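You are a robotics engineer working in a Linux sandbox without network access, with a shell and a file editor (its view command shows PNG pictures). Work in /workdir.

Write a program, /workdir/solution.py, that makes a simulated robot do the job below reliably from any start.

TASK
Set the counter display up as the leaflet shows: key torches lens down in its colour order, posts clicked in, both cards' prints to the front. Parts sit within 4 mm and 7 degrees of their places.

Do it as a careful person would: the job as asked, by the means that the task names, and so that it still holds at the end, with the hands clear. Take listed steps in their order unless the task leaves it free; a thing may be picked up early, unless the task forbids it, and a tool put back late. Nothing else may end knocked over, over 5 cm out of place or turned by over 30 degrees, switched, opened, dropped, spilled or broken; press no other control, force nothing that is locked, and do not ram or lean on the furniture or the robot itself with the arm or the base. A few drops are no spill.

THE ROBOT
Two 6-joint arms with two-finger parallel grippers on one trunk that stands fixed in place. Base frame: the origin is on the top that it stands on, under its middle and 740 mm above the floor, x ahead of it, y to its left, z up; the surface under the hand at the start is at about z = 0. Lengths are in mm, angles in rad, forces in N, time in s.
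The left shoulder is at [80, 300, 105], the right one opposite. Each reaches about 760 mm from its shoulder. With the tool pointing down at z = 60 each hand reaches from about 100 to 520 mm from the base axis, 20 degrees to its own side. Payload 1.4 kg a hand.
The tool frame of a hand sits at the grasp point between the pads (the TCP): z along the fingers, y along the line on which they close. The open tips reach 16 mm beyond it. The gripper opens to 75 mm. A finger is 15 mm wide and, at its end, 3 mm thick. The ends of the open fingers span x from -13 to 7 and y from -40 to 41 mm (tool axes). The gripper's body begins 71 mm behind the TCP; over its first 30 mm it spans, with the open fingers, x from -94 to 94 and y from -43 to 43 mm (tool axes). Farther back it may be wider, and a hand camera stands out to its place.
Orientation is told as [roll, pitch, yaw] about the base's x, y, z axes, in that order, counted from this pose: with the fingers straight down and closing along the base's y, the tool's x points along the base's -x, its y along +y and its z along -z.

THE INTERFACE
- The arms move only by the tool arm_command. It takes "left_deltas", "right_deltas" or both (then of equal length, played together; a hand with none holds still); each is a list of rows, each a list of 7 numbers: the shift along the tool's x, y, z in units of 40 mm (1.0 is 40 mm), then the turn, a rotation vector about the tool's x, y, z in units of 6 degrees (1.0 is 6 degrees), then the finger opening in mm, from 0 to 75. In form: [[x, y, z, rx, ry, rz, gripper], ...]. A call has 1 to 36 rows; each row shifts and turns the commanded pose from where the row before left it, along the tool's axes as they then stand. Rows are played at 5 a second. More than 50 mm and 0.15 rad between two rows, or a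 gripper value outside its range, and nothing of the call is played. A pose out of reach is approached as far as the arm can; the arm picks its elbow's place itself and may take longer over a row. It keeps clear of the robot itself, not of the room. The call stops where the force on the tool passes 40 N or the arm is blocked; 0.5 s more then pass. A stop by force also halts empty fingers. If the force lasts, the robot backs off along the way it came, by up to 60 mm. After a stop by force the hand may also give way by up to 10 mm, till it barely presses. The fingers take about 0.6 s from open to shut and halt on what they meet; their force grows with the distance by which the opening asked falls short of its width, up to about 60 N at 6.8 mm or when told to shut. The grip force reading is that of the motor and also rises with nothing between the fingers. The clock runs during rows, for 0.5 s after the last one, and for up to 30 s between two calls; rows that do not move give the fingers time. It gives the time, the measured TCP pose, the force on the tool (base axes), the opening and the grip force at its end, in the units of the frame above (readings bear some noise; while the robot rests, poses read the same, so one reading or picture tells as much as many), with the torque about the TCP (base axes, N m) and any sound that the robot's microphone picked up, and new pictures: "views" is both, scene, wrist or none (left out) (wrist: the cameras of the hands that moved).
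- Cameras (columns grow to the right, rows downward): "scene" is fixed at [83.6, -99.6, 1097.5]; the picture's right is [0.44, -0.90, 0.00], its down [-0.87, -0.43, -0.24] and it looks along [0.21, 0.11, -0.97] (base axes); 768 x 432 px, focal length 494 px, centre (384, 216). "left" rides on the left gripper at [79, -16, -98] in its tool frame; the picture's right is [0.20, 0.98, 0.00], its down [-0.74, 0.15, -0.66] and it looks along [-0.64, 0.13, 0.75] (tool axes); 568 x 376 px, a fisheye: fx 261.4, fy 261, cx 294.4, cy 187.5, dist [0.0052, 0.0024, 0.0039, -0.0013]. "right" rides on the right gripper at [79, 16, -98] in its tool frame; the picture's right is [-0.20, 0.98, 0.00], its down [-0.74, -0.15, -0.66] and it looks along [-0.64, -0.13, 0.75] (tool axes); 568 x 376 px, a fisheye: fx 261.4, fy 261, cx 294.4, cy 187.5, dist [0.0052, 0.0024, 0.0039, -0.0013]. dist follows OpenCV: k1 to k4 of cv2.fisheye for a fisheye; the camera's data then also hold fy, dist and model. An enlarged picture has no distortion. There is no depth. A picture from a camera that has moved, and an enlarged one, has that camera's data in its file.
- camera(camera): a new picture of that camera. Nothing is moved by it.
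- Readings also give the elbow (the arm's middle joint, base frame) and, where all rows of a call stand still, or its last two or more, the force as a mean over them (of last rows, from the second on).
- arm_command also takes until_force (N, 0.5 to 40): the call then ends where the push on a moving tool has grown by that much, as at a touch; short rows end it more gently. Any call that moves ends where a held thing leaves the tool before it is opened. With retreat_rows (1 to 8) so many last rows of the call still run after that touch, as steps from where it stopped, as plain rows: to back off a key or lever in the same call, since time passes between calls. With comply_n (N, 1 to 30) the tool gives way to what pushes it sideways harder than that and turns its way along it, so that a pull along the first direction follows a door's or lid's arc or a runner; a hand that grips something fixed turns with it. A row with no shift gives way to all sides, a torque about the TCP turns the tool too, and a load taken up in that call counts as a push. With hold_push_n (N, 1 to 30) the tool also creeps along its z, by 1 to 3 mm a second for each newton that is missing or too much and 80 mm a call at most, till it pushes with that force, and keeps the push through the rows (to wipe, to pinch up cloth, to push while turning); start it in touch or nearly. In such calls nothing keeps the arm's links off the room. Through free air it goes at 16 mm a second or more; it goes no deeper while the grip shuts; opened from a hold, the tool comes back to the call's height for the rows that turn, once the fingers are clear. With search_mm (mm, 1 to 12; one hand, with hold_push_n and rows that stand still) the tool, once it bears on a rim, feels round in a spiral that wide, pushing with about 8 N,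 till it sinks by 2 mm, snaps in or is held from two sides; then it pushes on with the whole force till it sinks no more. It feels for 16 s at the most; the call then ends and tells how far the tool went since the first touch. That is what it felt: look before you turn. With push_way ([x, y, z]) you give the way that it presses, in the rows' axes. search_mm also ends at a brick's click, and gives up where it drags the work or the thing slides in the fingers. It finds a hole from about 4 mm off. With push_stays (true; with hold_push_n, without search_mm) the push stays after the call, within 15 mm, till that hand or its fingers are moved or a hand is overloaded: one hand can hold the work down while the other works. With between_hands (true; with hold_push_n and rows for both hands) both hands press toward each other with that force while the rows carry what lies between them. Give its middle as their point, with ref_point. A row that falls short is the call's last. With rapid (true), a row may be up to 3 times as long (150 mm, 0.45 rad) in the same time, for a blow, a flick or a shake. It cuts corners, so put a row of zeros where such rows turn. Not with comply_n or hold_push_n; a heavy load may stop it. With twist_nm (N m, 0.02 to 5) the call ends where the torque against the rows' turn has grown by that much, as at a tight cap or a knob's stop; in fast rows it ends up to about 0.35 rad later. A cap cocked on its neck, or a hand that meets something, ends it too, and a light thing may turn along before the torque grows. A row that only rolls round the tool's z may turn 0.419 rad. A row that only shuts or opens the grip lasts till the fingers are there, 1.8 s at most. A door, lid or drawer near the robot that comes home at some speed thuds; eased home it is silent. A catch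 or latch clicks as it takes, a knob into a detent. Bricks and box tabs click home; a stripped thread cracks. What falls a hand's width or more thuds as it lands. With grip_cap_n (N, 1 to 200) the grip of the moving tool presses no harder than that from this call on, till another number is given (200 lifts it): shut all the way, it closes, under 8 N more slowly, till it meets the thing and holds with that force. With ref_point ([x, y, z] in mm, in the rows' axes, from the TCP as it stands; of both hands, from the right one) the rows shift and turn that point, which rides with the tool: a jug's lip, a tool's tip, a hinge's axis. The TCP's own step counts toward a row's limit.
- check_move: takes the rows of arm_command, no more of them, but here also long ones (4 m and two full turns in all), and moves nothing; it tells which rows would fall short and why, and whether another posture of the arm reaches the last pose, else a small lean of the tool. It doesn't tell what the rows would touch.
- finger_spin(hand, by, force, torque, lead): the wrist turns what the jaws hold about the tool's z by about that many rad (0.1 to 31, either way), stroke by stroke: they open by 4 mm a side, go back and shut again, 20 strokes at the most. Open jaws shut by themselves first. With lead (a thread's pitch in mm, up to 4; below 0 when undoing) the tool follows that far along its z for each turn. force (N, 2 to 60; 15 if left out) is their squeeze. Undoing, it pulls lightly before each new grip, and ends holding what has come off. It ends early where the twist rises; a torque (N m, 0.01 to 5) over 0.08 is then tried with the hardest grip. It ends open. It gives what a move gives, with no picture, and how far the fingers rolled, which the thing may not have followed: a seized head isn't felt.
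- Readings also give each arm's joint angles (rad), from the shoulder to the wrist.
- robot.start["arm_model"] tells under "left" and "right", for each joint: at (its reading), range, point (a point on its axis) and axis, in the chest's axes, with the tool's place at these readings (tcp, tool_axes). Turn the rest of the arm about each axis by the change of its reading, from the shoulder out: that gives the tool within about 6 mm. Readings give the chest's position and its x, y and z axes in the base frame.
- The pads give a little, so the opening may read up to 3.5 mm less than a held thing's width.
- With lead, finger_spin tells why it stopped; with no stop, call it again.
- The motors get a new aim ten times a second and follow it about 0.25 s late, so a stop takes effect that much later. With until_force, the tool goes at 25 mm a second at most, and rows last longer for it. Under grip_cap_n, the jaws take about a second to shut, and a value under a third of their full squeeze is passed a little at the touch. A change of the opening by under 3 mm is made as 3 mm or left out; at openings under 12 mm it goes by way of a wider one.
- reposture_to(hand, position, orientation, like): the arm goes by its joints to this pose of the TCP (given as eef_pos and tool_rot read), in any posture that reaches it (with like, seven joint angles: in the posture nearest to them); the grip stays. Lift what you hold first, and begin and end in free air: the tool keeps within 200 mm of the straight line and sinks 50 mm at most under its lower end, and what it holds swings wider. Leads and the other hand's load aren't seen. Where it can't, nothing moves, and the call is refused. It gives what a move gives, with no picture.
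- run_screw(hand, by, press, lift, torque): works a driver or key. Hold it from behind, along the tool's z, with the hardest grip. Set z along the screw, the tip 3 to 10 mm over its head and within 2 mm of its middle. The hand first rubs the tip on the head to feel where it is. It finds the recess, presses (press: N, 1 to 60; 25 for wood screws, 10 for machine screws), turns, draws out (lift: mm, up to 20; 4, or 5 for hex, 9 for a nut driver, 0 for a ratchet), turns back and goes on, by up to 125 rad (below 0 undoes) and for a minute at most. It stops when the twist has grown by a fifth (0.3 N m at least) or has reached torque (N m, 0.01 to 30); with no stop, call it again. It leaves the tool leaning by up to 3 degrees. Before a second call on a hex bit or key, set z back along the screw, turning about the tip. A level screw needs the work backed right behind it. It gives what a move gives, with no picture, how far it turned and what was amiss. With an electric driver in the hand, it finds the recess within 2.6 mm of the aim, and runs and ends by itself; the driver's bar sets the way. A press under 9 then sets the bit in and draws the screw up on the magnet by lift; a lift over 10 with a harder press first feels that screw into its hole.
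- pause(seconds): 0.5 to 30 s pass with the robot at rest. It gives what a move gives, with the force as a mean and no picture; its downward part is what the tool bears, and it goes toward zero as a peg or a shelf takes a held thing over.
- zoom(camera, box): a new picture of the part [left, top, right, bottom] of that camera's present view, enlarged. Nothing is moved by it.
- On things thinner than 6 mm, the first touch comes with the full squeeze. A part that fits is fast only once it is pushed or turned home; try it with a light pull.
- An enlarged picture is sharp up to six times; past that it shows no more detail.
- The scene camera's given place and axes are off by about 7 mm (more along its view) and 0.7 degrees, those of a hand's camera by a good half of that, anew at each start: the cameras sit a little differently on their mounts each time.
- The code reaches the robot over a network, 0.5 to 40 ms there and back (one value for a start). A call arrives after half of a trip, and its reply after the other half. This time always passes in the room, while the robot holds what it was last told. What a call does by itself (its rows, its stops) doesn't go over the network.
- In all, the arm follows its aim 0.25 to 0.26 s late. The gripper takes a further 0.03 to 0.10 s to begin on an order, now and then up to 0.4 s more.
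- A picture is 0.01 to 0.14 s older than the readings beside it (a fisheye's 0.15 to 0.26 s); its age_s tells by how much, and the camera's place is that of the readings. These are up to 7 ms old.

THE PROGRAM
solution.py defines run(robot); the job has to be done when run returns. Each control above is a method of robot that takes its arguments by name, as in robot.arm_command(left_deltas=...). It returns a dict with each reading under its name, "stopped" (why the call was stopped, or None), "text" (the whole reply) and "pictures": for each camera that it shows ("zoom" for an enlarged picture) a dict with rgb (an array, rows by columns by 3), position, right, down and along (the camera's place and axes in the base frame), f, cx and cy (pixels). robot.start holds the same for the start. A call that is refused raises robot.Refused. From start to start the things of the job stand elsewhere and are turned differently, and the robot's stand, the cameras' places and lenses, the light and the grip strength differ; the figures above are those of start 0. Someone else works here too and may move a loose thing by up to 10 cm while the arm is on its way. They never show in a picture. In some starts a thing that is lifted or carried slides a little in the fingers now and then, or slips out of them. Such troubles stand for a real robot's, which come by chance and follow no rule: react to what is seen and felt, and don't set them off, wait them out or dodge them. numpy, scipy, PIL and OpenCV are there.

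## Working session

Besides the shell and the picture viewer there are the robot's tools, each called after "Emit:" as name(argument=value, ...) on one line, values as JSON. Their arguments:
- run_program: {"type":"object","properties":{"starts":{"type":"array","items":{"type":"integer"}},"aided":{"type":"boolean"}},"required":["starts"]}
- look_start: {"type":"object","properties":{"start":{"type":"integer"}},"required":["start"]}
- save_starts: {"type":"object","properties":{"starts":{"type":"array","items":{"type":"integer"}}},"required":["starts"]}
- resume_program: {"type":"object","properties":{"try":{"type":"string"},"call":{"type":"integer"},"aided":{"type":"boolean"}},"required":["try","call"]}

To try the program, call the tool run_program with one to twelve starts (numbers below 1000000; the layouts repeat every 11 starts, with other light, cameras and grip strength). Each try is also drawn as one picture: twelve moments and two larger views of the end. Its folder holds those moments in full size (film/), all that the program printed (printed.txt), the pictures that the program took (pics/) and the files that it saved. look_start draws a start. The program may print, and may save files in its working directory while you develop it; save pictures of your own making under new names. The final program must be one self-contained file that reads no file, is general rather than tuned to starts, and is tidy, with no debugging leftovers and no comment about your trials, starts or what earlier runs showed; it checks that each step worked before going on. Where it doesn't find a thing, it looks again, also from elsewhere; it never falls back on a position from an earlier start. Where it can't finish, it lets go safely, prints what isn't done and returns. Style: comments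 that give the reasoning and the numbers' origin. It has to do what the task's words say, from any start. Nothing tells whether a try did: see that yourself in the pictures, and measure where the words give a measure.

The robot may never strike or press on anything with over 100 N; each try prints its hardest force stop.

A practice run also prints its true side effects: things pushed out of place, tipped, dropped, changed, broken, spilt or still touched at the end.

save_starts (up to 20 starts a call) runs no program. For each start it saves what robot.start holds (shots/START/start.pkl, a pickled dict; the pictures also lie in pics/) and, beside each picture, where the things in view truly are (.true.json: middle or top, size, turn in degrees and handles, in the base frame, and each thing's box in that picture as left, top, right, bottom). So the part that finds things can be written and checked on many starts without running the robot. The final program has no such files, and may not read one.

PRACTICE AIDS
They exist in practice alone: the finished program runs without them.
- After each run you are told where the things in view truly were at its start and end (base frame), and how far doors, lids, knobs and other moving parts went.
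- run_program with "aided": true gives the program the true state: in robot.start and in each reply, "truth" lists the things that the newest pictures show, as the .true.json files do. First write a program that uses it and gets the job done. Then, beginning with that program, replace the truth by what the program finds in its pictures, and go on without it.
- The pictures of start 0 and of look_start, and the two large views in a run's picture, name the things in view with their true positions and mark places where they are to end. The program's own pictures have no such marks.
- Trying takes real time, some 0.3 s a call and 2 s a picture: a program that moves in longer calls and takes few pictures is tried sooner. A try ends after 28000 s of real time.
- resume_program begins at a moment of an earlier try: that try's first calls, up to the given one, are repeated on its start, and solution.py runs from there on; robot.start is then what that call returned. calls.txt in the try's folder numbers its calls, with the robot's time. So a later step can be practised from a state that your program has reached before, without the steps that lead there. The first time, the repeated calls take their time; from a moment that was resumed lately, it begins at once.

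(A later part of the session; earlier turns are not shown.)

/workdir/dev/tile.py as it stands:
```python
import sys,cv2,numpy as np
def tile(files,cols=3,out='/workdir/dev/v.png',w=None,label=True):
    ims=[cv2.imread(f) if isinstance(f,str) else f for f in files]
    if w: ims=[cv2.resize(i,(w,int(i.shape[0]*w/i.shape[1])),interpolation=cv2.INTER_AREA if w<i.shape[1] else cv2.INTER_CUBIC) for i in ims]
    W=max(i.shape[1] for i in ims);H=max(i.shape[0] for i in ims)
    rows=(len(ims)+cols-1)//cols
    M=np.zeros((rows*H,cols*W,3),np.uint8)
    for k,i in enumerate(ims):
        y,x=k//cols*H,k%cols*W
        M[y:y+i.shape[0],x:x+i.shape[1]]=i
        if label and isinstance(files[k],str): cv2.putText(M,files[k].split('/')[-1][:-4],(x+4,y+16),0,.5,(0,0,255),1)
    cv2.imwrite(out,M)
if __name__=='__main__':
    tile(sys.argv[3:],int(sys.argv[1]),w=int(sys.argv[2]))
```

Emit:
run_program(starts=[164,145,14,32,153,1000,1001,1002,1003,1004,1005,1006], aided=true)

```text
start 164: the program ran to its end; ended at 103 s after 81 calls; force stops 0; side effects: none; picture: runs/044_start164/film.png
truly, at the start (base frame, mm): display base middle [340.0, -273.0, 15.0], turned 27.0 degrees; low step middle [80.0, -477.0, 12.0], turned 159.0 degrees; key torch middle [389.0, -13.0, 11.0], turned 79.0 degrees; key torch middle [265.0, -100.0, 11.0], turned 69.0 degrees; key torch middle [413.0, 156.0, 11.0], turned 100.0 degrees; key torch middle [287.0, 39.0, 11.0], turned 77.0 degrees; tall step middle [355.0, -537.0, 24.0], turned -116.0 degrees; key torch middle [269.0, -25.0, 11.0], turned 73.0 degrees; key torch middle [447.0, 64.0, 11.0], turned 77.0 degrees; key torch middle [280.0, 107.0, 11.0], turned 77.0 degrees; key torch middle [401.0, -106.0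, 11.0], turned 89.0 degrees; post cap middle [151.0, 85.0, 8.0], turned 50.0 degrees; post cap middle [153.0, -76.0, 8.0], turned 133.0 degrees; header card middle [610.0, -525.0, 36.0], turned -109.0 degrees; price card middle [561.0, -508.0, 23.0], turned -109.0 degrees; display post middle [593.0, -414.0, 84.0], turned -109.0 degrees
truly, at the end (base frame, mm): display base middle [340.0, -273.0, 15.0], turned 27.0 degrees; low step middle [80.0, -477.0, 12.0], turned 159.0 degrees; key torch middle [389.0, -13.0, 11.0], turned 79.0 degrees; key torch middle [265.0, -100.0, 11.0], turned 69.0 degrees; key torch middle [413.0, 156.0, 11.0], turned 100.0 degrees; key torch middle [287.0, 39.0, 11.0], turned 77.0 degrees; tall step middle [355.0, -537.0, 24.0], turned -116.0 degrees; key torch middle [269.0, -25.0, 11.0], turned 73.0 degrees; key torch middle [447.0, 64.0, 11.0], turned 77.0 degrees; key torch middle [280.0, 107.0, 11.0], turned 77.0 degrees; key torch middle [401.0, -106.0, 11.0], turned 89.0 degrees; post cap middle [151.0, 85.0, 8.0], turned 50.0 degrees; header card middle [610.0, -525.0, 36.0], turned -109.0 degrees; price card middle [561.0, -508.0, 23.0], turned -109.0 degrees; display post middle [593.0, -414.0, 84.0], turned -109.0 degrees; display post middle [529.0, -603.0, 84.0], turned -109.0 degrees
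views 56 bad [] gpryrygp
The display is set up.
real 274 s; misses

start 145: the program ran to its end; ended at 190 s after 122 calls; force stops 0; side effects: none; picture: runs/044_start145/film.png
truly, at the start (base frame, mm): display base middle [269.0, -273.0, 15.0], turned -12.0 degrees; low step middle [99.0, -493.0, 12.0], turned -46.0 degrees; key torch middle [418.0, -14.0, 11.0], turned 77.0 degrees; key torch middle [280.0, -130.0, 11.0], turned 101.0 degrees; key torch middle [384.0, 110.0, 11.0], turned 71.0 degrees; key torch middle [254.0, 39.0, 11.0], turned 77.0 degrees; tall step middle [432.0, -525.0, 24.0], turned -66.0 degrees; key torch middle [157.0, -66.0, 11.0], turned 98.0 degrees; key torch middle [407.0, 47.0, 11.0], turned 81.0 degrees; key torch middle [206.0, 118.0, 11.0], turned 95.0 degrees; key torch middle [385.0, -117.0, 11.0], turned 108.0 degrees; post cap middle [301.0, 196.0, 8.0], turned 16.0 degrees; post cap middle [452.0, 111.0, 8.0], turned 66.0 degrees; header card middle [581.0, -475.0, 36.0], turned -93.0 degrees; price card middle [529.0, -472.0, 23.0], turned -93.0 degrees; display post middle [534.0, -372.0, 84.0], turned -93.0 degrees
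truly, at the end (base frame, mm): display base middle [269.0, -273.0, 15.0], turned -12.0 degrees; low step middle [99.0, -493.0, 12.0], turned -46.0 degrees; key torch middle [418.0, -14.0, 11.0], turned 77.0 degrees; key torch middle [280.0, -130.0, 11.0], turned 101.0 degrees; key torch middle [384.0, 110.0, 11.0], turned 71.0 degrees; key torch middle [254.0, 39.0, 11.0], turned 77.0 degrees; tall step middle [432.0, -525.0, 24.0], turned -66.0 degrees; key torch middle [157.0, -66.0, 11.0], turned 98.0 degrees; key torch middle [407.0, 47.0, 11.0], turned 81.0 degrees; key torch middle [385.0, -117.0, 11.0], turned 108.0 degrees; post cap middle [301.0, 196.0, 8.0], turned 16.0 degrees; post cap middle [452.0, 111.0, 8.0], turned 66.0 degrees; header card middle [581.0, -475.0, 36.0], turned -93.0 degrees; price card middle [529.0, -472.0, 23.0], turned -93.0 degrees; display post middle [534.0, -372.0, 84.0], turned -93.0 degrees; display post middle [524.0, -572.0, 84.0], turned -93.0 degrees
views 86 bad [] gpryrygp
The display is set up.
real 361 s; misses

start 14: the program ran to its end; ended at 116 s after 83 calls; force stops 0; side effects: none; picture: runs/044_start14/film.png
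truly, at the start (base frame, mm): display base middle [278.0, -273.0, 15.0], turned -54.0 degrees; low step middle [569.0, -508.0, 12.0], turned 91.0 degrees; key torch middle [384.0, -24.0, 11.0], turned 74.0 degrees; key torch middle [284.0, -87.0, 11.0], turned 84.0 degrees; key torch middle [469.0, 136.0, 11.0], turned 32.0 degrees; key torch middle [164.0, 26.0, 11.0], turned 69.0 degrees; tall step middle [171.0, -471.0, 24.0], turned -178.0 degrees; key torch middle [283.0, 18.0, 11.0], turned 61.0 degrees; key torch middle [469.0, -29.0, 11.0], turned 89.0 degrees; key torch middle [335.0, 132.0, 11.0], turned 47.0 degrees; key torch middle [406.0, -95.0, 11.0], turned 84.0 degrees; post cap middle [100.0, -105.0, 8.0], turned 120.0 degrees; post cap middle [483.0, -137.0, 8.0], turned -82.0 degrees; header card middle [463.0, -568.0, 36.0], turned -94.0 degrees; price card middle [411.0, -564.0, 23.0], turned -94.0 degrees; display post middle [418.0, -465.0, 84.0], turned -94.0 degrees
truly, at the end (base frame, mm): display base middle [278.0, -273.0, 15.0], turned -54.0 degrees; low step middle [569.0, -508.0, 12.0], turned 91.0 degrees; key torch middle [384.0, -24.0, 11.0], turned 74.0 degrees; key torch middle [284.0, -87.0, 11.0], turned 84.0 degrees; key torch middle [469.0, 136.0, 11.0], turned 32.0 degrees; key torch middle [164.0, 26.0, 11.0], turned 69.0 degrees; tall step middle [171.0, -471.0, 24.0], turned -178.0 degrees; key torch middle [283.0, 18.0, 11.0], turned 61.0 degrees; key torch middle [469.0, -29.0, 11.0], turned 89.0 degrees; key torch middle [335.0, 132.0, 11.0], turned 47.0 degrees; key torch middle [406.0, -95.0, 11.0], turned 84.0 degrees; post cap middle [100.0, -105.0, 8.0], turned 120.0 degrees; post cap middle [483.0,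 -137.0, 8.0], turned -82.0 degrees; header card middle [463.0, -568.0, 36.0], turned -94.0 degrees; price card middle [411.0, -564.0, 23.0], turned -94.0 degrees; display post middle [418.0, -465.0, 84.0], turned -94.0 degrees
views 56 bad [] gpryrygp
The display is set up.
real 286 s; misses

start 32: the program ran to its end; ended at 183 s after 134 calls; force stops 0; side effects: none; picture: runs/044_start32/film.png
truly, at the start (base frame, mm): display base middle [340.0, -273.0, 15.0], turned 27.0 degrees; low step middle [80.0, -477.0, 12.0], turned 159.0 degrees; key torch middle [389.0, -13.0, 11.0], turned 79.0 degrees; key torch middle [265.0, -100.0, 11.0], turned 69.0 degrees; key torch middle [413.0, 156.0, 11.0], turned 100.0 degrees; key torch middle [287.0, 39.0, 11.0], turned 77.0 degrees; tall step middle [355.0, -537.0, 24.0], turned -116.0 degrees; key torch middle [269.0, -25.0, 11.0], turned 73.0 degrees; key torch middle [447.0, 64.0, 11.0], turned 77.0 degrees; key torch middle [280.0, 107.0, 11.0], turned 77.0 degrees; key torch middle [401.0, -106.0, 11.0], turned 89.0 degrees; post cap middle [151.0, 85.0, 8.0], turned 50.0 degrees; post cap middle [153.0, -76.0, 8.0], turned 133.0 degrees; header card middle [610.0, -525.0, 36.0], turned -109.0 degrees; price card middle [561.0, -508.0, 23.0], turned -109.0 degrees; display post middle [593.0, -414.0, 84.0], turned -109.0 degrees
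truly, at the end (base frame, mm): display base middle [340.0, -273.0, 15.0], turned 27.0 degrees; low step middle [80.0, -477.0, 12.0], turned 159.0 degrees; key torch middle [389.0, -13.0, 11.0], turned 79.0 degrees; key torch middle [265.0, -100.0, 11.0], turned 69.0 degrees; key torch middle [413.0, 156.0, 11.0], turned 100.0 degrees; key torch middle [287.0, 39.0, 11.0], turned 77.0 degrees; tall step middle [355.0, -537.0, 24.0], turned -116.0 degrees; key torch middle [269.0, -25.0, 11.0], turned 73.0 degrees; key torch middle [447.0, 64.0, 11.0], turned 77.0 degrees; key torch middle [280.0, 107.0, 11.0], turned 77.0 degrees; key torch middle [401.0, -106.0, 11.0], turned 89.0 degrees; post cap middle [151.0, 85.0, 8.0], turned 50.0 degrees; header card middle [610.0, -525.0, 36.0], turned -109.0 degrees; price card middle [561.0, -508.0, 23.0], turned -109.0 degrees; display post middle [593.0, -414.0, 84.0], turned -109.0 degrees; display post middle [529.0, -603.0, 84.0], turned -109.0 degrees
views 100 bad [] gpryrygp
The display is set up.
real 377 s; misses

start 153: the program ran to its end; ended at 167 s after 119 calls; force stops 0; side effects: none; picture: runs/044_start153/film.png
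truly, at the start (base frame, mm): display base middle [340.0, -273.0, 15.0], turned 27.0 degrees; low step middle [80.0, -477.0, 12.0], turned 159.0 degrees; key torch middle [389.0, -13.0, 11.0], turned 79.0 degrees; key torch middle [265.0, -100.0, 11.0], turned 69.0 degrees; key torch middle [413.0, 156.0, 11.0], turned 100.0 degrees; key torch middle [287.0, 39.0, 11.0], turned 77.0 degrees; tall step middle [355.0, -537.0, 24.0], turned -116.0 degrees; key torch middle [269.0, -25.0, 11.0], turned 73.0 degrees; key torch middle [447.0, 64.0, 11.0], turned 77.0 degrees; key torch middle [280.0, 107.0, 11.0], turned 77.0 degrees; key torch middle [401.0, -106.0, 11.0], turned 89.0 degrees; post cap middle [151.0, 85.0, 8.0], turned 50.0 degrees; post cap middle [153.0, -76.0, 8.0], turned 133.0 degrees; header card middle [610.0, -525.0, 36.0], turned -109.0 degrees; price card middle [561.0, -508.0, 23.0], turned -109.0 degrees; display post middle [593.0, -414.0, 84.0], turned -109.0 degrees
truly, at the end (base frame, mm): display base middle [340.0, -273.0, 15.0], turned 27.0 degrees; low step middle [80.0, -477.0, 12.0], turned 159.0 degrees; key torch middle [389.0, -13.0, 11.0], turned 79.0 degrees; key torch middle [265.0, -100.0, 11.0], turned 69.0 degrees; key torch middle [413.0, 156.0, 11.0], turned 100.0 degrees; key torch middle [287.0, 39.0, 11.0], turned 77.0 degrees; tall step middle [355.0, -537.0, 24.0], turned -116.0 degrees; key torch middle [269.0, -25.0, 11.0], turned 73.0 degrees; key torch middle [447.0, 64.0, 11.0], turned 77.0 degrees; key torch middle [280.0, 107.0, 11.0], turned 77.0 degrees; key torch middle [401.0, -106.0, 11.0], turned 89.0 degrees; post cap middle [151.0, 85.0, 8.0], turned 50.0 degrees; header card middle [610.0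, -525.0, 36.0], turned -109.0 degrees; price card middle [561.0, -508.0, 23.0], turned -109.0 degrees; display post middle [593.0, -414.0, 84.0], turned -109.0 degrees; display post middle [529.0, -603.0, 84.0], turned -109.0 degrees
views 85 bad [('yellow torch', 615)] gpryrygp
The display is set up.
real 362 s; misses

start 1000: the program ran to its end; ended at 114 s after 87 calls; force stops 0; side effects: none; picture: runs/044_start1000/film.png
truly, at the start (base frame, mm): display base middle [340.0, -273.0, 15.0], turned 27.0 degrees; low step middle [80.0, -477.0, 12.0], turned 159.0 degrees; key torch middle [389.0, -13.0, 11.0], turned 79.0 degrees; key torch middle [265.0, -100.0, 11.0], turned 69.0 degrees; key torch middle [413.0, 156.0, 11.0], turned 100.0 degrees; key torch middle [287.0, 39.0, 11.0], turned 77.0 degrees; tall step middle [355.0, -537.0, 24.0], turned -116.0 degrees; key torch middle [269.0, -25.0, 11.0], turned 73.0 degrees; key torch middle [447.0, 64.0, 11.0], turned 77.0 degrees; key torch middle [280.0, 107.0, 11.0], turned 77.0 degrees; key torch middle [401.0, -106.0, 11.0], turned 89.0 degrees; post cap middle [151.0, 85.0, 8.0], turned 50.0 degrees; post cap middle [153.0, -76.0, 8.0], turned 133.0 degrees; header card middle [610.0, -525.0, 36.0], turned -109.0 degrees; price card middle [561.0, -508.0, 23.0], turned -109.0 degrees; display post middle [593.0, -414.0, 84.0], turned -109.0 degrees
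truly, at the end (base frame, mm): display base middle [340.0, -273.0, 15.0], turned 27.0 degrees; low step middle [80.0, -477.0, 12.0], turned 159.0 degrees; key torch middle [389.0, -13.0, 11.0], turned 79.0 degrees; key torch middle [265.0, -100.0, 11.0], turned 69.0 degrees; key torch middle [413.0, 156.0, 11.0], turned 100.0 degrees; key torch middle [287.0, 39.0, 11.0], turned 77.0 degrees; tall step middle [355.0, -537.0, 24.0], turned -116.0 degrees; key torch middle [269.0, -25.0, 11.0], turned 73.0 degrees; key torch middle [447.0, 64.0, 11.0], turned 77.0 degrees; key torch middle [280.0, 107.0, 11.0], turned 77.0 degrees; key torch middle [401.0, -106.0, 11.0], turned 89.0 degrees; post cap middle [153.0, -76.0, 8.0], turned 133.0 degrees; header card middle [610.0, -525.0, 36.0], turned -109.0 degrees; price card middle [561.0, -508.0, 23.0], turned -109.0 degrees; display post middle [593.0, -414.0, 84.0], turned -109.0 degrees; display post middle [529.0, -603.0, 84.0], turned -109.0 degrees
views 60 bad [] gpryrygp
The display is set up.
real 283 s; misses

start 1001: the program ran to its end; ended at 118 s after 94 calls; force stops 0; side effects: none; picture: runs/044_start1001/film.png
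truly, at the start (base frame, mm): display base middle [355.0, -84.0, 15.0], turned 93.0 degrees; low step middle [602.0, -240.0, 12.0], turned 94.0 degrees; key torch middle [373.0, 182.0, 11.0], turned 66.0 degrees; key torch middle [186.0, 28.0, 11.0], turned 61.0 degrees; key torch middle [480.0, 201.0, 11.0], turned 98.0 degrees; key torch middle [259.0, 244.0, 11.0], turned 87.0 degrees; tall step middle [206.0, -347.0, 24.0], turned -81.0 degrees; key torch middle [262.0, 103.0, 11.0], turned 89.0 degrees; key torch middle [394.0, 289.0, 11.0], turned 69.0 degrees; key torch middle [233.0, 332.0, 11.0], turned 88.0 degrees; key torch middle [408.0, 95.0, 11.0], turned 95.0 degrees; post cap middle [479.0, -34.0, 8.0], turned -23.0 degrees; post cap middle [181.0, 134.0, 8.0], turned -72.0 degrees; header card middle [466.0, -356.0, 36.0], turned -82.0 degrees; price card middle [415.0, -363.0, 23.0], turned -82.0 degrees; display post middle [401.0, -264.0, 84.0], turned -82.0 degrees
truly, at the end (base frame, mm): display base middle [355.0, -84.0, 15.0], turned 93.0 degrees; low step middle [602.0, -240.0, 12.0], turned 94.0 degrees; key torch middle [373.0, 182.0, 11.0], turned 66.0 degrees; key torch middle [186.0, 28.0, 11.0], turned 61.0 degrees; key torch middle [480.0, 201.0, 11.0], turned 98.0 degrees; key torch middle [259.0, 244.0, 11.0], turned 87.0 degrees; tall step middle [206.0, -347.0, 24.0], turned -81.0 degrees; key torch middle [262.0, 103.0, 11.0], turned 89.0 degrees; key torch middle [394.0, 289.0, 11.0], turned 69.0 degrees; key torch middle [233.0, 332.0, 11.0], turned 88.0 degrees; key torch middle [408.0, 95.0, 11.0], turned 95.0 degrees; post cap middle [479.0, -34.0, 8.0], turned -23.0 degrees; post cap middle [181.0, 134.0, 8.0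], turned -72.0 degrees; header card middle [466.0, -356.0, 36.0], turned -82.0 degrees; price card middle [415.0, -363.0, 23.0], turned -82.0 degrees; display post middle [401.0, -264.0, 84.0], turned -82.0 degrees
views 64 bad [] gpryrygp
The display is set up.
real 285 s; misses

start 1002: the program ran to its end; ended at 99 s after 74 calls; force stops 0; side effects: none; picture: runs/044_start1002/film.png
truly, at the start (base frame, mm): display base middle [362.0, -108.0, 15.0], turned 4.0 degrees; low step middle [107.0, -107.0, 12.0], turned -86.0 degrees; key torch middle [478.0, 150.0, 11.0], turned 90.0 degrees; key torch middle [186.0, 78.0, 11.0], turned 93.0 degrees; key torch middle [406.0, 331.0, 11.0], turned 71.0 degrees; key torch middle [195.0, 231.0, 11.0], turned 60.0 degrees; tall step middle [220.0, -460.0, 24.0], turned -103.0 degrees; key torch middle [290.0, 183.0, 11.0], turned 69.0 degrees; key torch middle [414.0, 254.0, 11.0], turned 75.0 degrees; key torch middle [299.0, 342.0, 11.0], turned 35.0 degrees; key torch middle [485.0, 37.0, 11.0], turned 107.0 degrees; post cap middle [480.0, 284.0, 8.0], turned 47.0 degrees; post cap middle [311.0, 57.0, 8.0], turned -121.0 degrees; header card middle [586.0, -257.0, 36.0], turned -92.0 degrees; price card middle [534.0, -256.0, 23.0], turned -92.0 degrees; display post middle [537.0, -156.0, 84.0], turned -92.0 degrees
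truly, at the end (base frame, mm): display base middle [362.0, -108.0, 15.0], turned 4.0 degrees; low step middle [107.0, -107.0, 12.0], turned -86.0 degrees; key torch middle [478.0, 150.0, 11.0], turned 90.0 degrees; key torch middle [186.0, 78.0, 11.0], turned 93.0 degrees; key torch middle [406.0, 331.0, 11.0], turned 71.0 degrees; key torch middle [195.0, 231.0, 11.0], turned 60.0 degrees; tall step middle [220.0, -460.0, 24.0], turned -103.0 degrees; key torch middle [290.0, 183.0, 11.0], turned 69.0 degrees; key torch middle [414.0, 254.0, 11.0], turned 75.0 degrees; key torch middle [299.0, 342.0, 11.0], turned 35.0 degrees; key torch middle [485.0, 37.0, 11.0], turned 107.0 degrees; post cap middle [480.0, 284.0, 8.0], turned 47.0 degrees; post cap middle [311.0, 57.0, 8.0], turned -121.0 degrees; header card middle [586.0, -257.0, 36.0], turned -92.0 degrees; price card middle [534.0, -256.0, 23.0], turned -92.0 degrees; display post middle [537.0, -156.0, 84.0], turned -92.0 degrees
views 50 bad [] gpryrygp
The display is set up.
real 251 s; misses

start 1003: the program ran to its end; ended at 90 s after 76 calls; force stops 0; side effects: none; picture: runs/044_start1003/film.png
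truly, at the start (base frame, mm): display base middle [269.0, -273.0, 15.0], turned -12.0 degrees; low step middle [99.0, -493.0, 12.0], turned -46.0 degrees; key torch middle [418.0, -14.0, 11.0], turned 77.0 degrees; key torch middle [280.0, -130.0, 11.0], turned 101.0 degrees; key torch middle [384.0, 110.0, 11.0], turned 71.0 degrees; key torch middle [254.0, 39.0, 11.0], turned 77.0 degrees; tall step middle [432.0, -525.0, 24.0], turned -66.0 degrees; key torch middle [157.0, -66.0, 11.0], turned 98.0 degrees; key torch middle [407.0, 47.0, 11.0], turned 81.0 degrees; key torch middle [206.0, 118.0, 11.0], turned 95.0 degrees; key torch middle [385.0, -117.0, 11.0], turned 108.0 degrees; post cap middle [301.0, 196.0, 8.0], turned 16.0 degrees; post cap middle [452.0, 111.0, 8.0], turned 66.0 degrees; header card middle [581.0, -475.0, 36.0], turned -93.0 degrees; price card middle [529.0, -472.0, 23.0], turned -93.0 degrees; display post middle [534.0, -372.0, 84.0], turned -93.0 degrees
truly, at the end (base frame, mm): display base middle [269.0, -273.0, 15.0], turned -12.0 degrees; low step middle [99.0, -493.0, 12.0], turned -46.0 degrees; key torch middle [418.0, -14.0, 11.0], turned 77.0 degrees; key torch middle [280.0, -130.0, 11.0], turned 101.0 degrees; key torch middle [384.0, 110.0, 11.0], turned 71.0 degrees; key torch middle [254.0, 39.0, 11.0], turned 77.0 degrees; tall step middle [432.0, -525.0, 24.0], turned -66.0 degrees; key torch middle [157.0, -66.0, 11.0], turned 98.0 degrees; key torch middle [407.0, 47.0, 11.0], turned 81.0 degrees; key torch middle [206.0, 118.0, 11.0], turned 95.0 degrees; key torch middle [385.0, -117.0, 11.0], turned 108.0 degrees; post cap middle [301.0, 196.0, 8.0], turned 16.0 degrees; post cap middle [452.0,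 111.0, 8.0], turned 66.0 degrees; header card middle [581.0, -475.0, 36.0], turned -93.0 degrees; price card middle [529.0, -472.0, 23.0], turned -93.0 degrees; display post middle [534.0, -372.0, 84.0], turned -93.0 degrees
views 52 bad [] gpryrygp
The display is set up.
real 239 s; misses

start 1004: the program ran to its end; ended at 108 s after 79 calls; force stops 0; side effects: none; picture: runs/044_start1004/film.png
truly, at the start (base frame, mm): display base middle [278.0, -273.0, 15.0], turned -54.0 degrees; low step middle [569.0, -508.0, 12.0], turned 91.0 degrees; key torch middle [384.0, -24.0, 11.0], turned 74.0 degrees; key torch middle [284.0, -87.0, 11.0], turned 84.0 degrees; key torch middle [469.0, 136.0, 11.0], turned 32.0 degrees; key torch middle [164.0, 26.0, 11.0], turned 69.0 degrees; tall step middle [171.0, -471.0, 24.0], turned -178.0 degrees; key torch middle [283.0, 18.0, 11.0], turned 61.0 degrees; key torch middle [469.0, -29.0, 11.0], turned 89.0 degrees; key torch middle [335.0, 132.0, 11.0], turned 47.0 degrees; key torch middle [406.0, -95.0, 11.0], turned 84.0 degrees; post cap middle [100.0, -105.0, 8.0], turned 120.0 degrees; post cap middle [483.0, -137.0, 8.0], turned -82.0 degrees; header card middle [463.0, -568.0, 36.0], turned -94.0 degrees; price card middle [411.0, -564.0, 23.0], turned -94.0 degrees; display post middle [418.0, -465.0, 84.0], turned -94.0 degrees
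truly, at the end (base frame, mm): display base middle [278.0, -273.0, 15.0], turned -54.0 degrees; low step middle [569.0, -508.0, 12.0], turned 91.0 degrees; key torch middle [384.0, -24.0, 11.0], turned 74.0 degrees; key torch middle [284.0, -87.0, 11.0], turned 84.0 degrees; key torch middle [469.0, 136.0, 11.0], turned 32.0 degrees; key torch middle [164.0, 26.0, 11.0], turned 69.0 degrees; tall step middle [171.0, -471.0, 24.0], turned -178.0 degrees; key torch middle [283.0, 18.0, 11.0], turned 61.0 degrees; key torch middle [469.0, -29.0, 11.0], turned 89.0 degrees; key torch middle [335.0, 132.0, 11.0], turned 47.0 degrees; key torch middle [406.0, -95.0, 11.0], turned 84.0 degrees; post cap middle [100.0, -105.0, 8.0], turned 120.0 degrees; post cap middle [483.0, -137.0, 8.0], turned -82.0 degrees; header card middle [463.0, -568.0, 36.0], turned -94.0 degrees; price card middle [411.0, -564.0, 23.0], turned -94.0 degrees; display post middle [418.0, -465.0, 84.0], turned -94.0 degrees
views 53 bad [] gpryrygp
The display is set up.
real 262 s; misses

start 1005: the program ran to its end; ended at 149 s after 95 calls; force stops 0; side effects: none; picture: runs/044_start1005/film.png
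truly, at the start (base frame, mm): display base middle [182.0, 107.0, 15.0], turned 83.0 degrees; low step middle [261.0, -107.0, 12.0], turned -20.0 degrees; key torch middle [406.0, 386.0, 11.0], turned 75.0 degrees; key torch middle [382.0, 200.0, 11.0], turned 82.0 degrees; key torch middle [401.0, 516.0, 11.0], turned 63.0 degrees; key torch middle [194.0, 345.0, 11.0], turned 71.0 degrees; tall step middle [398.0, 60.0, 24.0], turned -158.0 degrees; key torch middle [287.0, 396.0, 11.0], turned 92.0 degrees; key torch middle [385.0, 448.0, 11.0], turned 81.0 degrees; key torch middle [206.0, 487.0, 11.0], turned 75.0 degrees; key torch middle [403.0, 316.0, 11.0], turned 59.0 degrees; post cap middle [572.0, 38.0, 8.0], turned 120.0 degrees; post cap middle [233.0, 570.0, 8.0], turned 64.0 degrees; header card middle [489.0, -168.0, 36.0], turned -90.0 degrees; price card middle [437.0, -169.0, 23.0], turned -90.0 degrees; display post middle [437.0, -69.0, 84.0], turned -90.0 degrees
truly, at the end (base frame, mm): display base middle [182.0, 107.0, 15.0], turned 83.0 degrees; low step middle [261.0, -107.0, 12.0], turned -20.0 degrees; key torch middle [406.0, 386.0, 11.0], turned 75.0 degrees; key torch middle [382.0, 200.0, 11.0], turned 82.0 degrees; key torch middle [401.0, 516.0, 11.0], turned 63.0 degrees; key torch middle [194.0, 345.0, 11.0], turned 71.0 degrees; tall step middle [398.0, 60.0, 24.0], turned -158.0 degrees; key torch middle [287.0, 396.0, 11.0], turned 92.0 degrees; key torch middle [385.0, 448.0, 11.0], turned 81.0 degrees; key torch middle [206.0, 487.0, 11.0], turned 75.0 degrees; key torch middle [403.0, 316.0, 11.0], turned 59.0 degrees; post cap middle [572.0, 38.0, 8.0], turned 120.0 degrees; post cap middle [233.0, 570.0, 8.0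], turned 64.0 degrees; header card middle [489.0, -168.0, 36.0], turned -90.0 degrees; price card middle [437.0, -169.0, 23.0], turned -90.0 degrees; display post middle [437.0, -69.0, 84.0], turned -90.0 degrees
views 70 bad [] gpryrygp
The display is set up.
real 363 s; misses

start 1006: the program ran to its end; ended at 98 s after 77 calls; force stops 0; side effects: none; picture: runs/044_start1006/film.png
truly, at the start (base frame, mm): display base middle [261.0, -278.0, 15.0], turned -126.0 degrees; low step middle [145.0, -503.0, 12.0], turned -33.0 degrees; key torch middle [413.0, -17.0, 11.0], turned 75.0 degrees; key torch middle [303.0, -100.0, 11.0], turned 79.0 degrees; key torch middle [411.0, 154.0, 11.0], turned 48.0 degrees; key torch middle [285.0, 48.0, 11.0], turned 81.0 degrees; tall step middle [347.0, -541.0, 24.0], turned -97.0 degrees; key torch middle [291.0, -27.0, 11.0], turned 76.0 degrees; key torch middle [372.0, 81.0, 11.0], turned 79.0 degrees; key torch middle [187.0, 67.0, 11.0], turned 61.0 degrees; key torch middle [399.0, -101.0, 11.0], turned 74.0 degrees; post cap middle [440.0, -253.0, 8.0], turned -86.0 degrees; post cap middle [122.0, -89.0, 8.0], turned 95.0 degrees; header card middle [534.0, -541.0, 36.0], turned -61.0 degrees; price card middle [488.0, -566.0, 23.0], turned -61.0 degrees; display post middle [440.0, -478.0, 84.0], turned -61.0 degrees
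truly, at the end (base frame, mm): display base middle [261.0, -278.0, 15.0], turned -126.0 degrees; low step middle [145.0, -503.0, 12.0], turned -33.0 degrees; key torch middle [413.0, -17.0, 11.0], turned 75.0 degrees; key torch middle [303.0, -100.0, 11.0], turned 79.0 degrees; key torch middle [411.0, 154.0, 11.0], turned 48.0 degrees; key torch middle [285.0, 48.0, 11.0], turned 81.0 degrees; tall step middle [347.0, -541.0, 24.0], turned -97.0 degrees; key torch middle [291.0, -27.0, 11.0], turned 76.0 degrees; key torch middle [372.0, 81.0, 11.0], turned 79.0 degrees; key torch middle [187.0, 67.0, 11.0], turned 61.0 degrees; key torch middle [399.0, -101.0, 11.0], turned 74.0 degrees; post cap middle [440.0, -253.0, 8.0], turned -86.0 degrees; post cap middle [122.0, -89.0, 8.0], turned 95.0 degrees; header card middle [534.0, -541.0, 36.0], turned -61.0 degrees; price card middle [488.0, -566.0, 23.0], turned -61.0 degrees; display post middle [440.0, -478.0, 84.0], turned -61.0 degrees
views 49 bad [] gpryrygp
The display is set up.
real 233 s; misses
```

```bash
cd /workdir && grep -n -i "yellow" runs/044_start153/log.txt | cut -c1-220 | head -60; cat tmp/sv.py
```

```text
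14:[10 c18 62s]   rec scene yellow torch [405. -92.  11.] True match 0.98 colour 0.75 (369 -112 13 | 101 -75 89)
16:[13 c21 87s]   rec scene yellow torch [340. 767.  11.] False  doubt
19:[17 c25 121s]   rec scene yellow torch [340. 767.  11.] True match 0.60 colour 0.87 (312 780 13 | 101 -75 47)
52:[53 c67 299s]   fit right yellow torch match 0.97 surprise 1 n 301 moved 1.2/0.2
57:[58 c75 307s]   fit right yellow torch match 0.97 surprise 1 n 253 moved 1.1/0.2
61:[61 c79 311s]   fit right yellow torch match 0.97 surprise 0 n 262 moved 0.5/0.1
71:[71 c92 324s]   fit left yellow torch match 0.43 surprise 0 n 229 moved 1.4/0.2
72:[71 c92 324s]   fit left yellow torch match 0.53 surprise 5 n 438 moved 11.9/6.8
73:[71 c92 324s]   fit left yellow torch match 0.50 surprise 1 n 436 moved 14.0/7.6
74:[71 c92 324s]   UNSEEN yellow torch
75:[72 c94 327s]   fit left yellow torch match 0.39 surprise 1 n 419 moved 4.6/0.4
76:[72 c94 327s]   fit left yellow torch match 0.44 surprise 2 n 410 moved 8.5/2.3
77:[72 c94 327s]   fit left yellow torch match 0.52 surprise 4 n 387 moved 23.8/15.8
78:[72 c94 327s]   UNSEEN yellow torch
79:[73 c96 330s]   fit left yellow torch match 0.44 surprise 0 n 331 moved 2.1/0.2
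80:[73 c96 330s]   fit left yellow torch match 0.52 surprise 3 n 323 moved 8.1/6.3
81:[73 c96 330s]   fit left yellow torch match 0.52 surprise 4 n 228 moved 5.3/18.7
82:[73 c96 330s]   UNSEEN yellow torch
83:[73 c96 330s] > lose yellow torch
84:[73 c96 330s] < look_over TROUBLE not seen in its place: yellow torch
85:[76 c100 336s]   rec scene yellow torch [339. 761.  11.] False  doubt
86:[78 c102 339s]   rec scene yellow torch [339. 761.  11.] False  doubt
87:[81 c106 345s]   rec scene yellow torch [339. 761.  11.] True match 0.74 colour 0.81 (366 765 13 | 101 75 -84)
89:[83 c109 348s]   fit left yellow torch match 0.53 surprise 1 n 230 moved 3.4/0.4
90:[83 c109 348s]   fit left yellow torch match 0.53 surprise 1 n 230 moved 4.4/0.9
91:[83 c109 348s]   fit left yellow torch match 0.55 surprise 1 n 241 moved 7.9/3.4
92:[83 c109 348s]   UNSEEN yellow torch
93:[84 c111 351s]   fit left yellow torch match 0.43 surprise 7 n 256 moved 11.7/1.1
94:[84 c111 352s]   fit left yellow torch match 0.46 surprise 6 n 257 moved 15.5/3.1
95:[84 c111 352s]   fit left yellow torch match 0.55 surprise 6 n 278 moved 24.1/5.5
96:[84 c111 352s]   UNSEEN yellow torch
97:[85 c113 355s]   fit left yellow torch match 0.59 surprise 4 n 262 moved 11.8/1.0
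98:[85 c113 355s]   fit left yellow torch match 0.63 surprise 3 n 361 moved 12.9/2.1
99:[85 c113 355s]   fit left yellow torch match 0.69 surprise 2 n 366 moved 14.6/2.3
114:[88 c119 362s] yellow torch True (370 -116 13 | 101 -75 89) vs truth [-0.8 -5.1  0.3]
118:[88 c119 362s] yellow torch True (369 764 13 | 101 75 -85) vs truth [-75.3 610.6   0.3]
import sys,pickle,cv2,numpy as np
sys.path.insert(0,'/workdir/dev')
from tile import tile
run=sys.argv[1];ims=[]
for k in sys.argv[2:]:
    d=pickle.load(open('/workdir/runs/%s/snap/%03d.pkl'%(run,int(k)),'rb'))
    im=cv2.imdecode(d['png'],1)[:,:,::-1].copy();cv2.putText(im,k+d['cam'],(5,40),0,1.2,(0,0,255),2);ims.append(im)
tile(ims,3,w=520)
```

```bash
cd /workdir && python3 tmp/sv.py 044_start153 17 71 73 81 83 85 && sed -n 1,60p runs/044_start153/log.txt | cut -c1-170
```

```text
[0 c0 0s] > survey
[0 c1 1s]     glide left (397 296 210 | -180 20 180) miss [-0.4  0.4 -1.4] 0.4 F [-4.2, 0.1, -4.3] open 75.0
[1 c3 3s]   fit left finger+ match 0.78 surprise 1 n 842 moved 4.6/0.3
[1 c3 3s] > park left
[1 c5 5s]     glide right (398 -297 210 | 180 20 -180) miss [ 0.1 -0.1 -1.6] 0.4 F [-3.7, -0.1, -3.6] open 75.0
[2 c7 8s]   fit right finger+ match 0.81 surprise 1 n 601 moved 3.9/0.4
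[2 c7 8s] > park right
[4 c12 44s]   rec scene rack [ 588. -511.   13.] True match 0.80 colour 0.68 (560 -508 0 | -0 0 -109)
[5 c13 46s]   rec scene leaflet [547. -83.  37.] True match 0.92 colour 0.56 (526 6 -0 | 0 -0 -94)
[6 c14 50s]   rec scene base [ 339. -263.   15.] True match 0.89 colour 0.98 (338 -273 -0 | 0 -0 27)
[7 c15 55s]   rec scene cap [151. 100.   8.] True match 0.89 colour 0.97 (149 86 0 | -0 -0 50)
[8 c16 57s]   rec scene purple torch [451.  78.  11.] True match 0.97 colour 0.78 (414 66 13 | 101 -75 78)
[9 c17 59s]   rec scene red torch [392.   2.  11.] True match 0.97 colour 0.76 (356 -13 13 | 101 -75 79)
[10 c18 62s]   rec scene yellow torch [405. -92.  11.] True match 0.98 colour 0.75 (369 -112 13 | 101 -75 89)
[11 c19 64s]   rec scene green torch [418. 171.  11.] True match 0.97 colour 0.69 (383 145 13 | 101 -75 101)
[13 c21 87s]   rec scene yellow torch [340. 767.  11.] False  doubt
[14 c22 92s]   rec scene cap [472. 624.   8.] False  
[15 c23 97s]   rec scene cap [439.  52.   8.] False  
[17 c25 121s]   rec scene yellow torch [340. 767.  11.] True match 0.60 colour 0.87 (312 780 13 | 101 -75 47)
[18 c26 126s]   rec scene cap [464. 630.   8.] False  
[19 c27 130s]   rec scene cap [449. 485.   8.] False  
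[21 c30 162s]   rec scene purple torch [286.  38.  11.] True match 0.98 colour 0.83 (255 41 13 | 101 -75 77)
[22 c31 166s]   rec scene red torch [278. 108.  11.] True match 0.98 colour 0.83 (248 108 13 | 101 -75 77)
[23 c32 169s]   rec scene green torch [268. -25.  11.] True match 0.97 colour 0.87 (237 -21 13 | 101 -75 73)
[24 c33 175s]   rec scene cap [437.  53.   8.] False  
[25 c34 179s]   rec scene cap [273.  23.   8.] False  
[26 c35 184s]   rec scene cap [409. 143.   8.] False  
[28 c37 202s]   rec scene cap [467. 632.   8.] False  
[30 c39 216s]   rec scene cap [463. 627.   8.] False  
[31 c40 220s]   rec scene cap [448. 484.   8.] False  
[32 c42 227s]   fit right rack++++ match 0.78 surprise 2 n 1428 moved 19.8/2.2
[32 c42 233s]   fit right rack++++ match 0.74 surprise 2 n 1424 moved 20.1/2.1
[32 c42 236s]   fit right rack++++ match 0.75 surprise 3 n 1418 moved 20.7/2.1
[34 c44 249s]   rec right tall step [ 349. -537.   24.] True match 0.89 colour 0.96 (351 -538 -0 | -0 0 64)
[36 c47 259s]   rec scene low step [  81. -480.   12.] True match 0.91 colour 0.79 (77 -481 0 | -0 0 159)
[37 c48 261s]   rec scene cap [277.  25.   8.] False  doubt
[38 c49 263s]   rec scene cap [407. 139.   8.] False  
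[40 c51 269s]   rec scene cap [469. 619.   8.] False  
[41 c52 272s]   rec scene cap [  5. -48.   8.] False  
[43 c54 278s]   rec scene cap [464. 598.   8.] False  
[44 c56 285s]   fit left base match 0.87 surprise 2 n 325 moved 32.3/4.1
[44 c56 285s]   fit left base match 0.90 surprise 1 n 326 moved 31.0/4.1
[45 c57 286s]   fit left green torch match 0.91 surprise 2 n 230 moved 2.0/0.1
[47 c59 289s]   rec left cap [154. -77.   8.] True match 0.96 colour 0.96 (154 -79 -0 | -0 0 133)
[48 c61 292s]   fit left red torch match 0.97 surprise 0 n 290 moved 0.9/0.1
[49 c62 293s]   fit left base match 0.82 surprise 3 n 331 moved 5.0/0.6
[49 c62 293s]   fit left base match 0.80 surprise 1 n 333 moved 4.9/0.4
[49 c62 293s]   fit left base match 0.82 surprise 0 n 334 moved 5.5/0.4
[50 c63 294s]   fit left green torch match 0.95 surprise 1 n 260 moved 0.9/0.2
[51 c65 297s]   fit right green torch match 0.96 surprise 1 n 421 moved 6.5/0.7
[52 c66 298s]   fit right purple torch match 0.97 surprise 1 n 305 moved 1.0/0.5
[53 c67 299s]   fit right yellow torch match 0.97 surprise 1 n 301 moved 1.2/0.2
[54 c70 303s]   fit left base match 0.90 surprise 0 n 334 moved 1.3/0.1
[55 c71 304s]   fit left red torch match 0.94 surprise 4 n 320 moved 2.3/0.1
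[56 c72 304s]   fit left purple torch match 0.97 surprise 0 n 311 moved 0.5/0.1
[57 c74 307s]   fit right green torch match 0.97 surprise 0 n 227 moved 0.8/0.1
[58 c75 307s]   fit right yellow torch match 0.97 surprise 1 n 253 moved 1.1/0.2
[59 c76 308s]   fit right purple torch match 0.96 surprise 1 n 231 moved 1.0/0.2
[59 c76 308s] > look_over
[60 c78 311s]   fit right red torch match 0.97 surprise 1 n 341 moved 1.9/0.5
```

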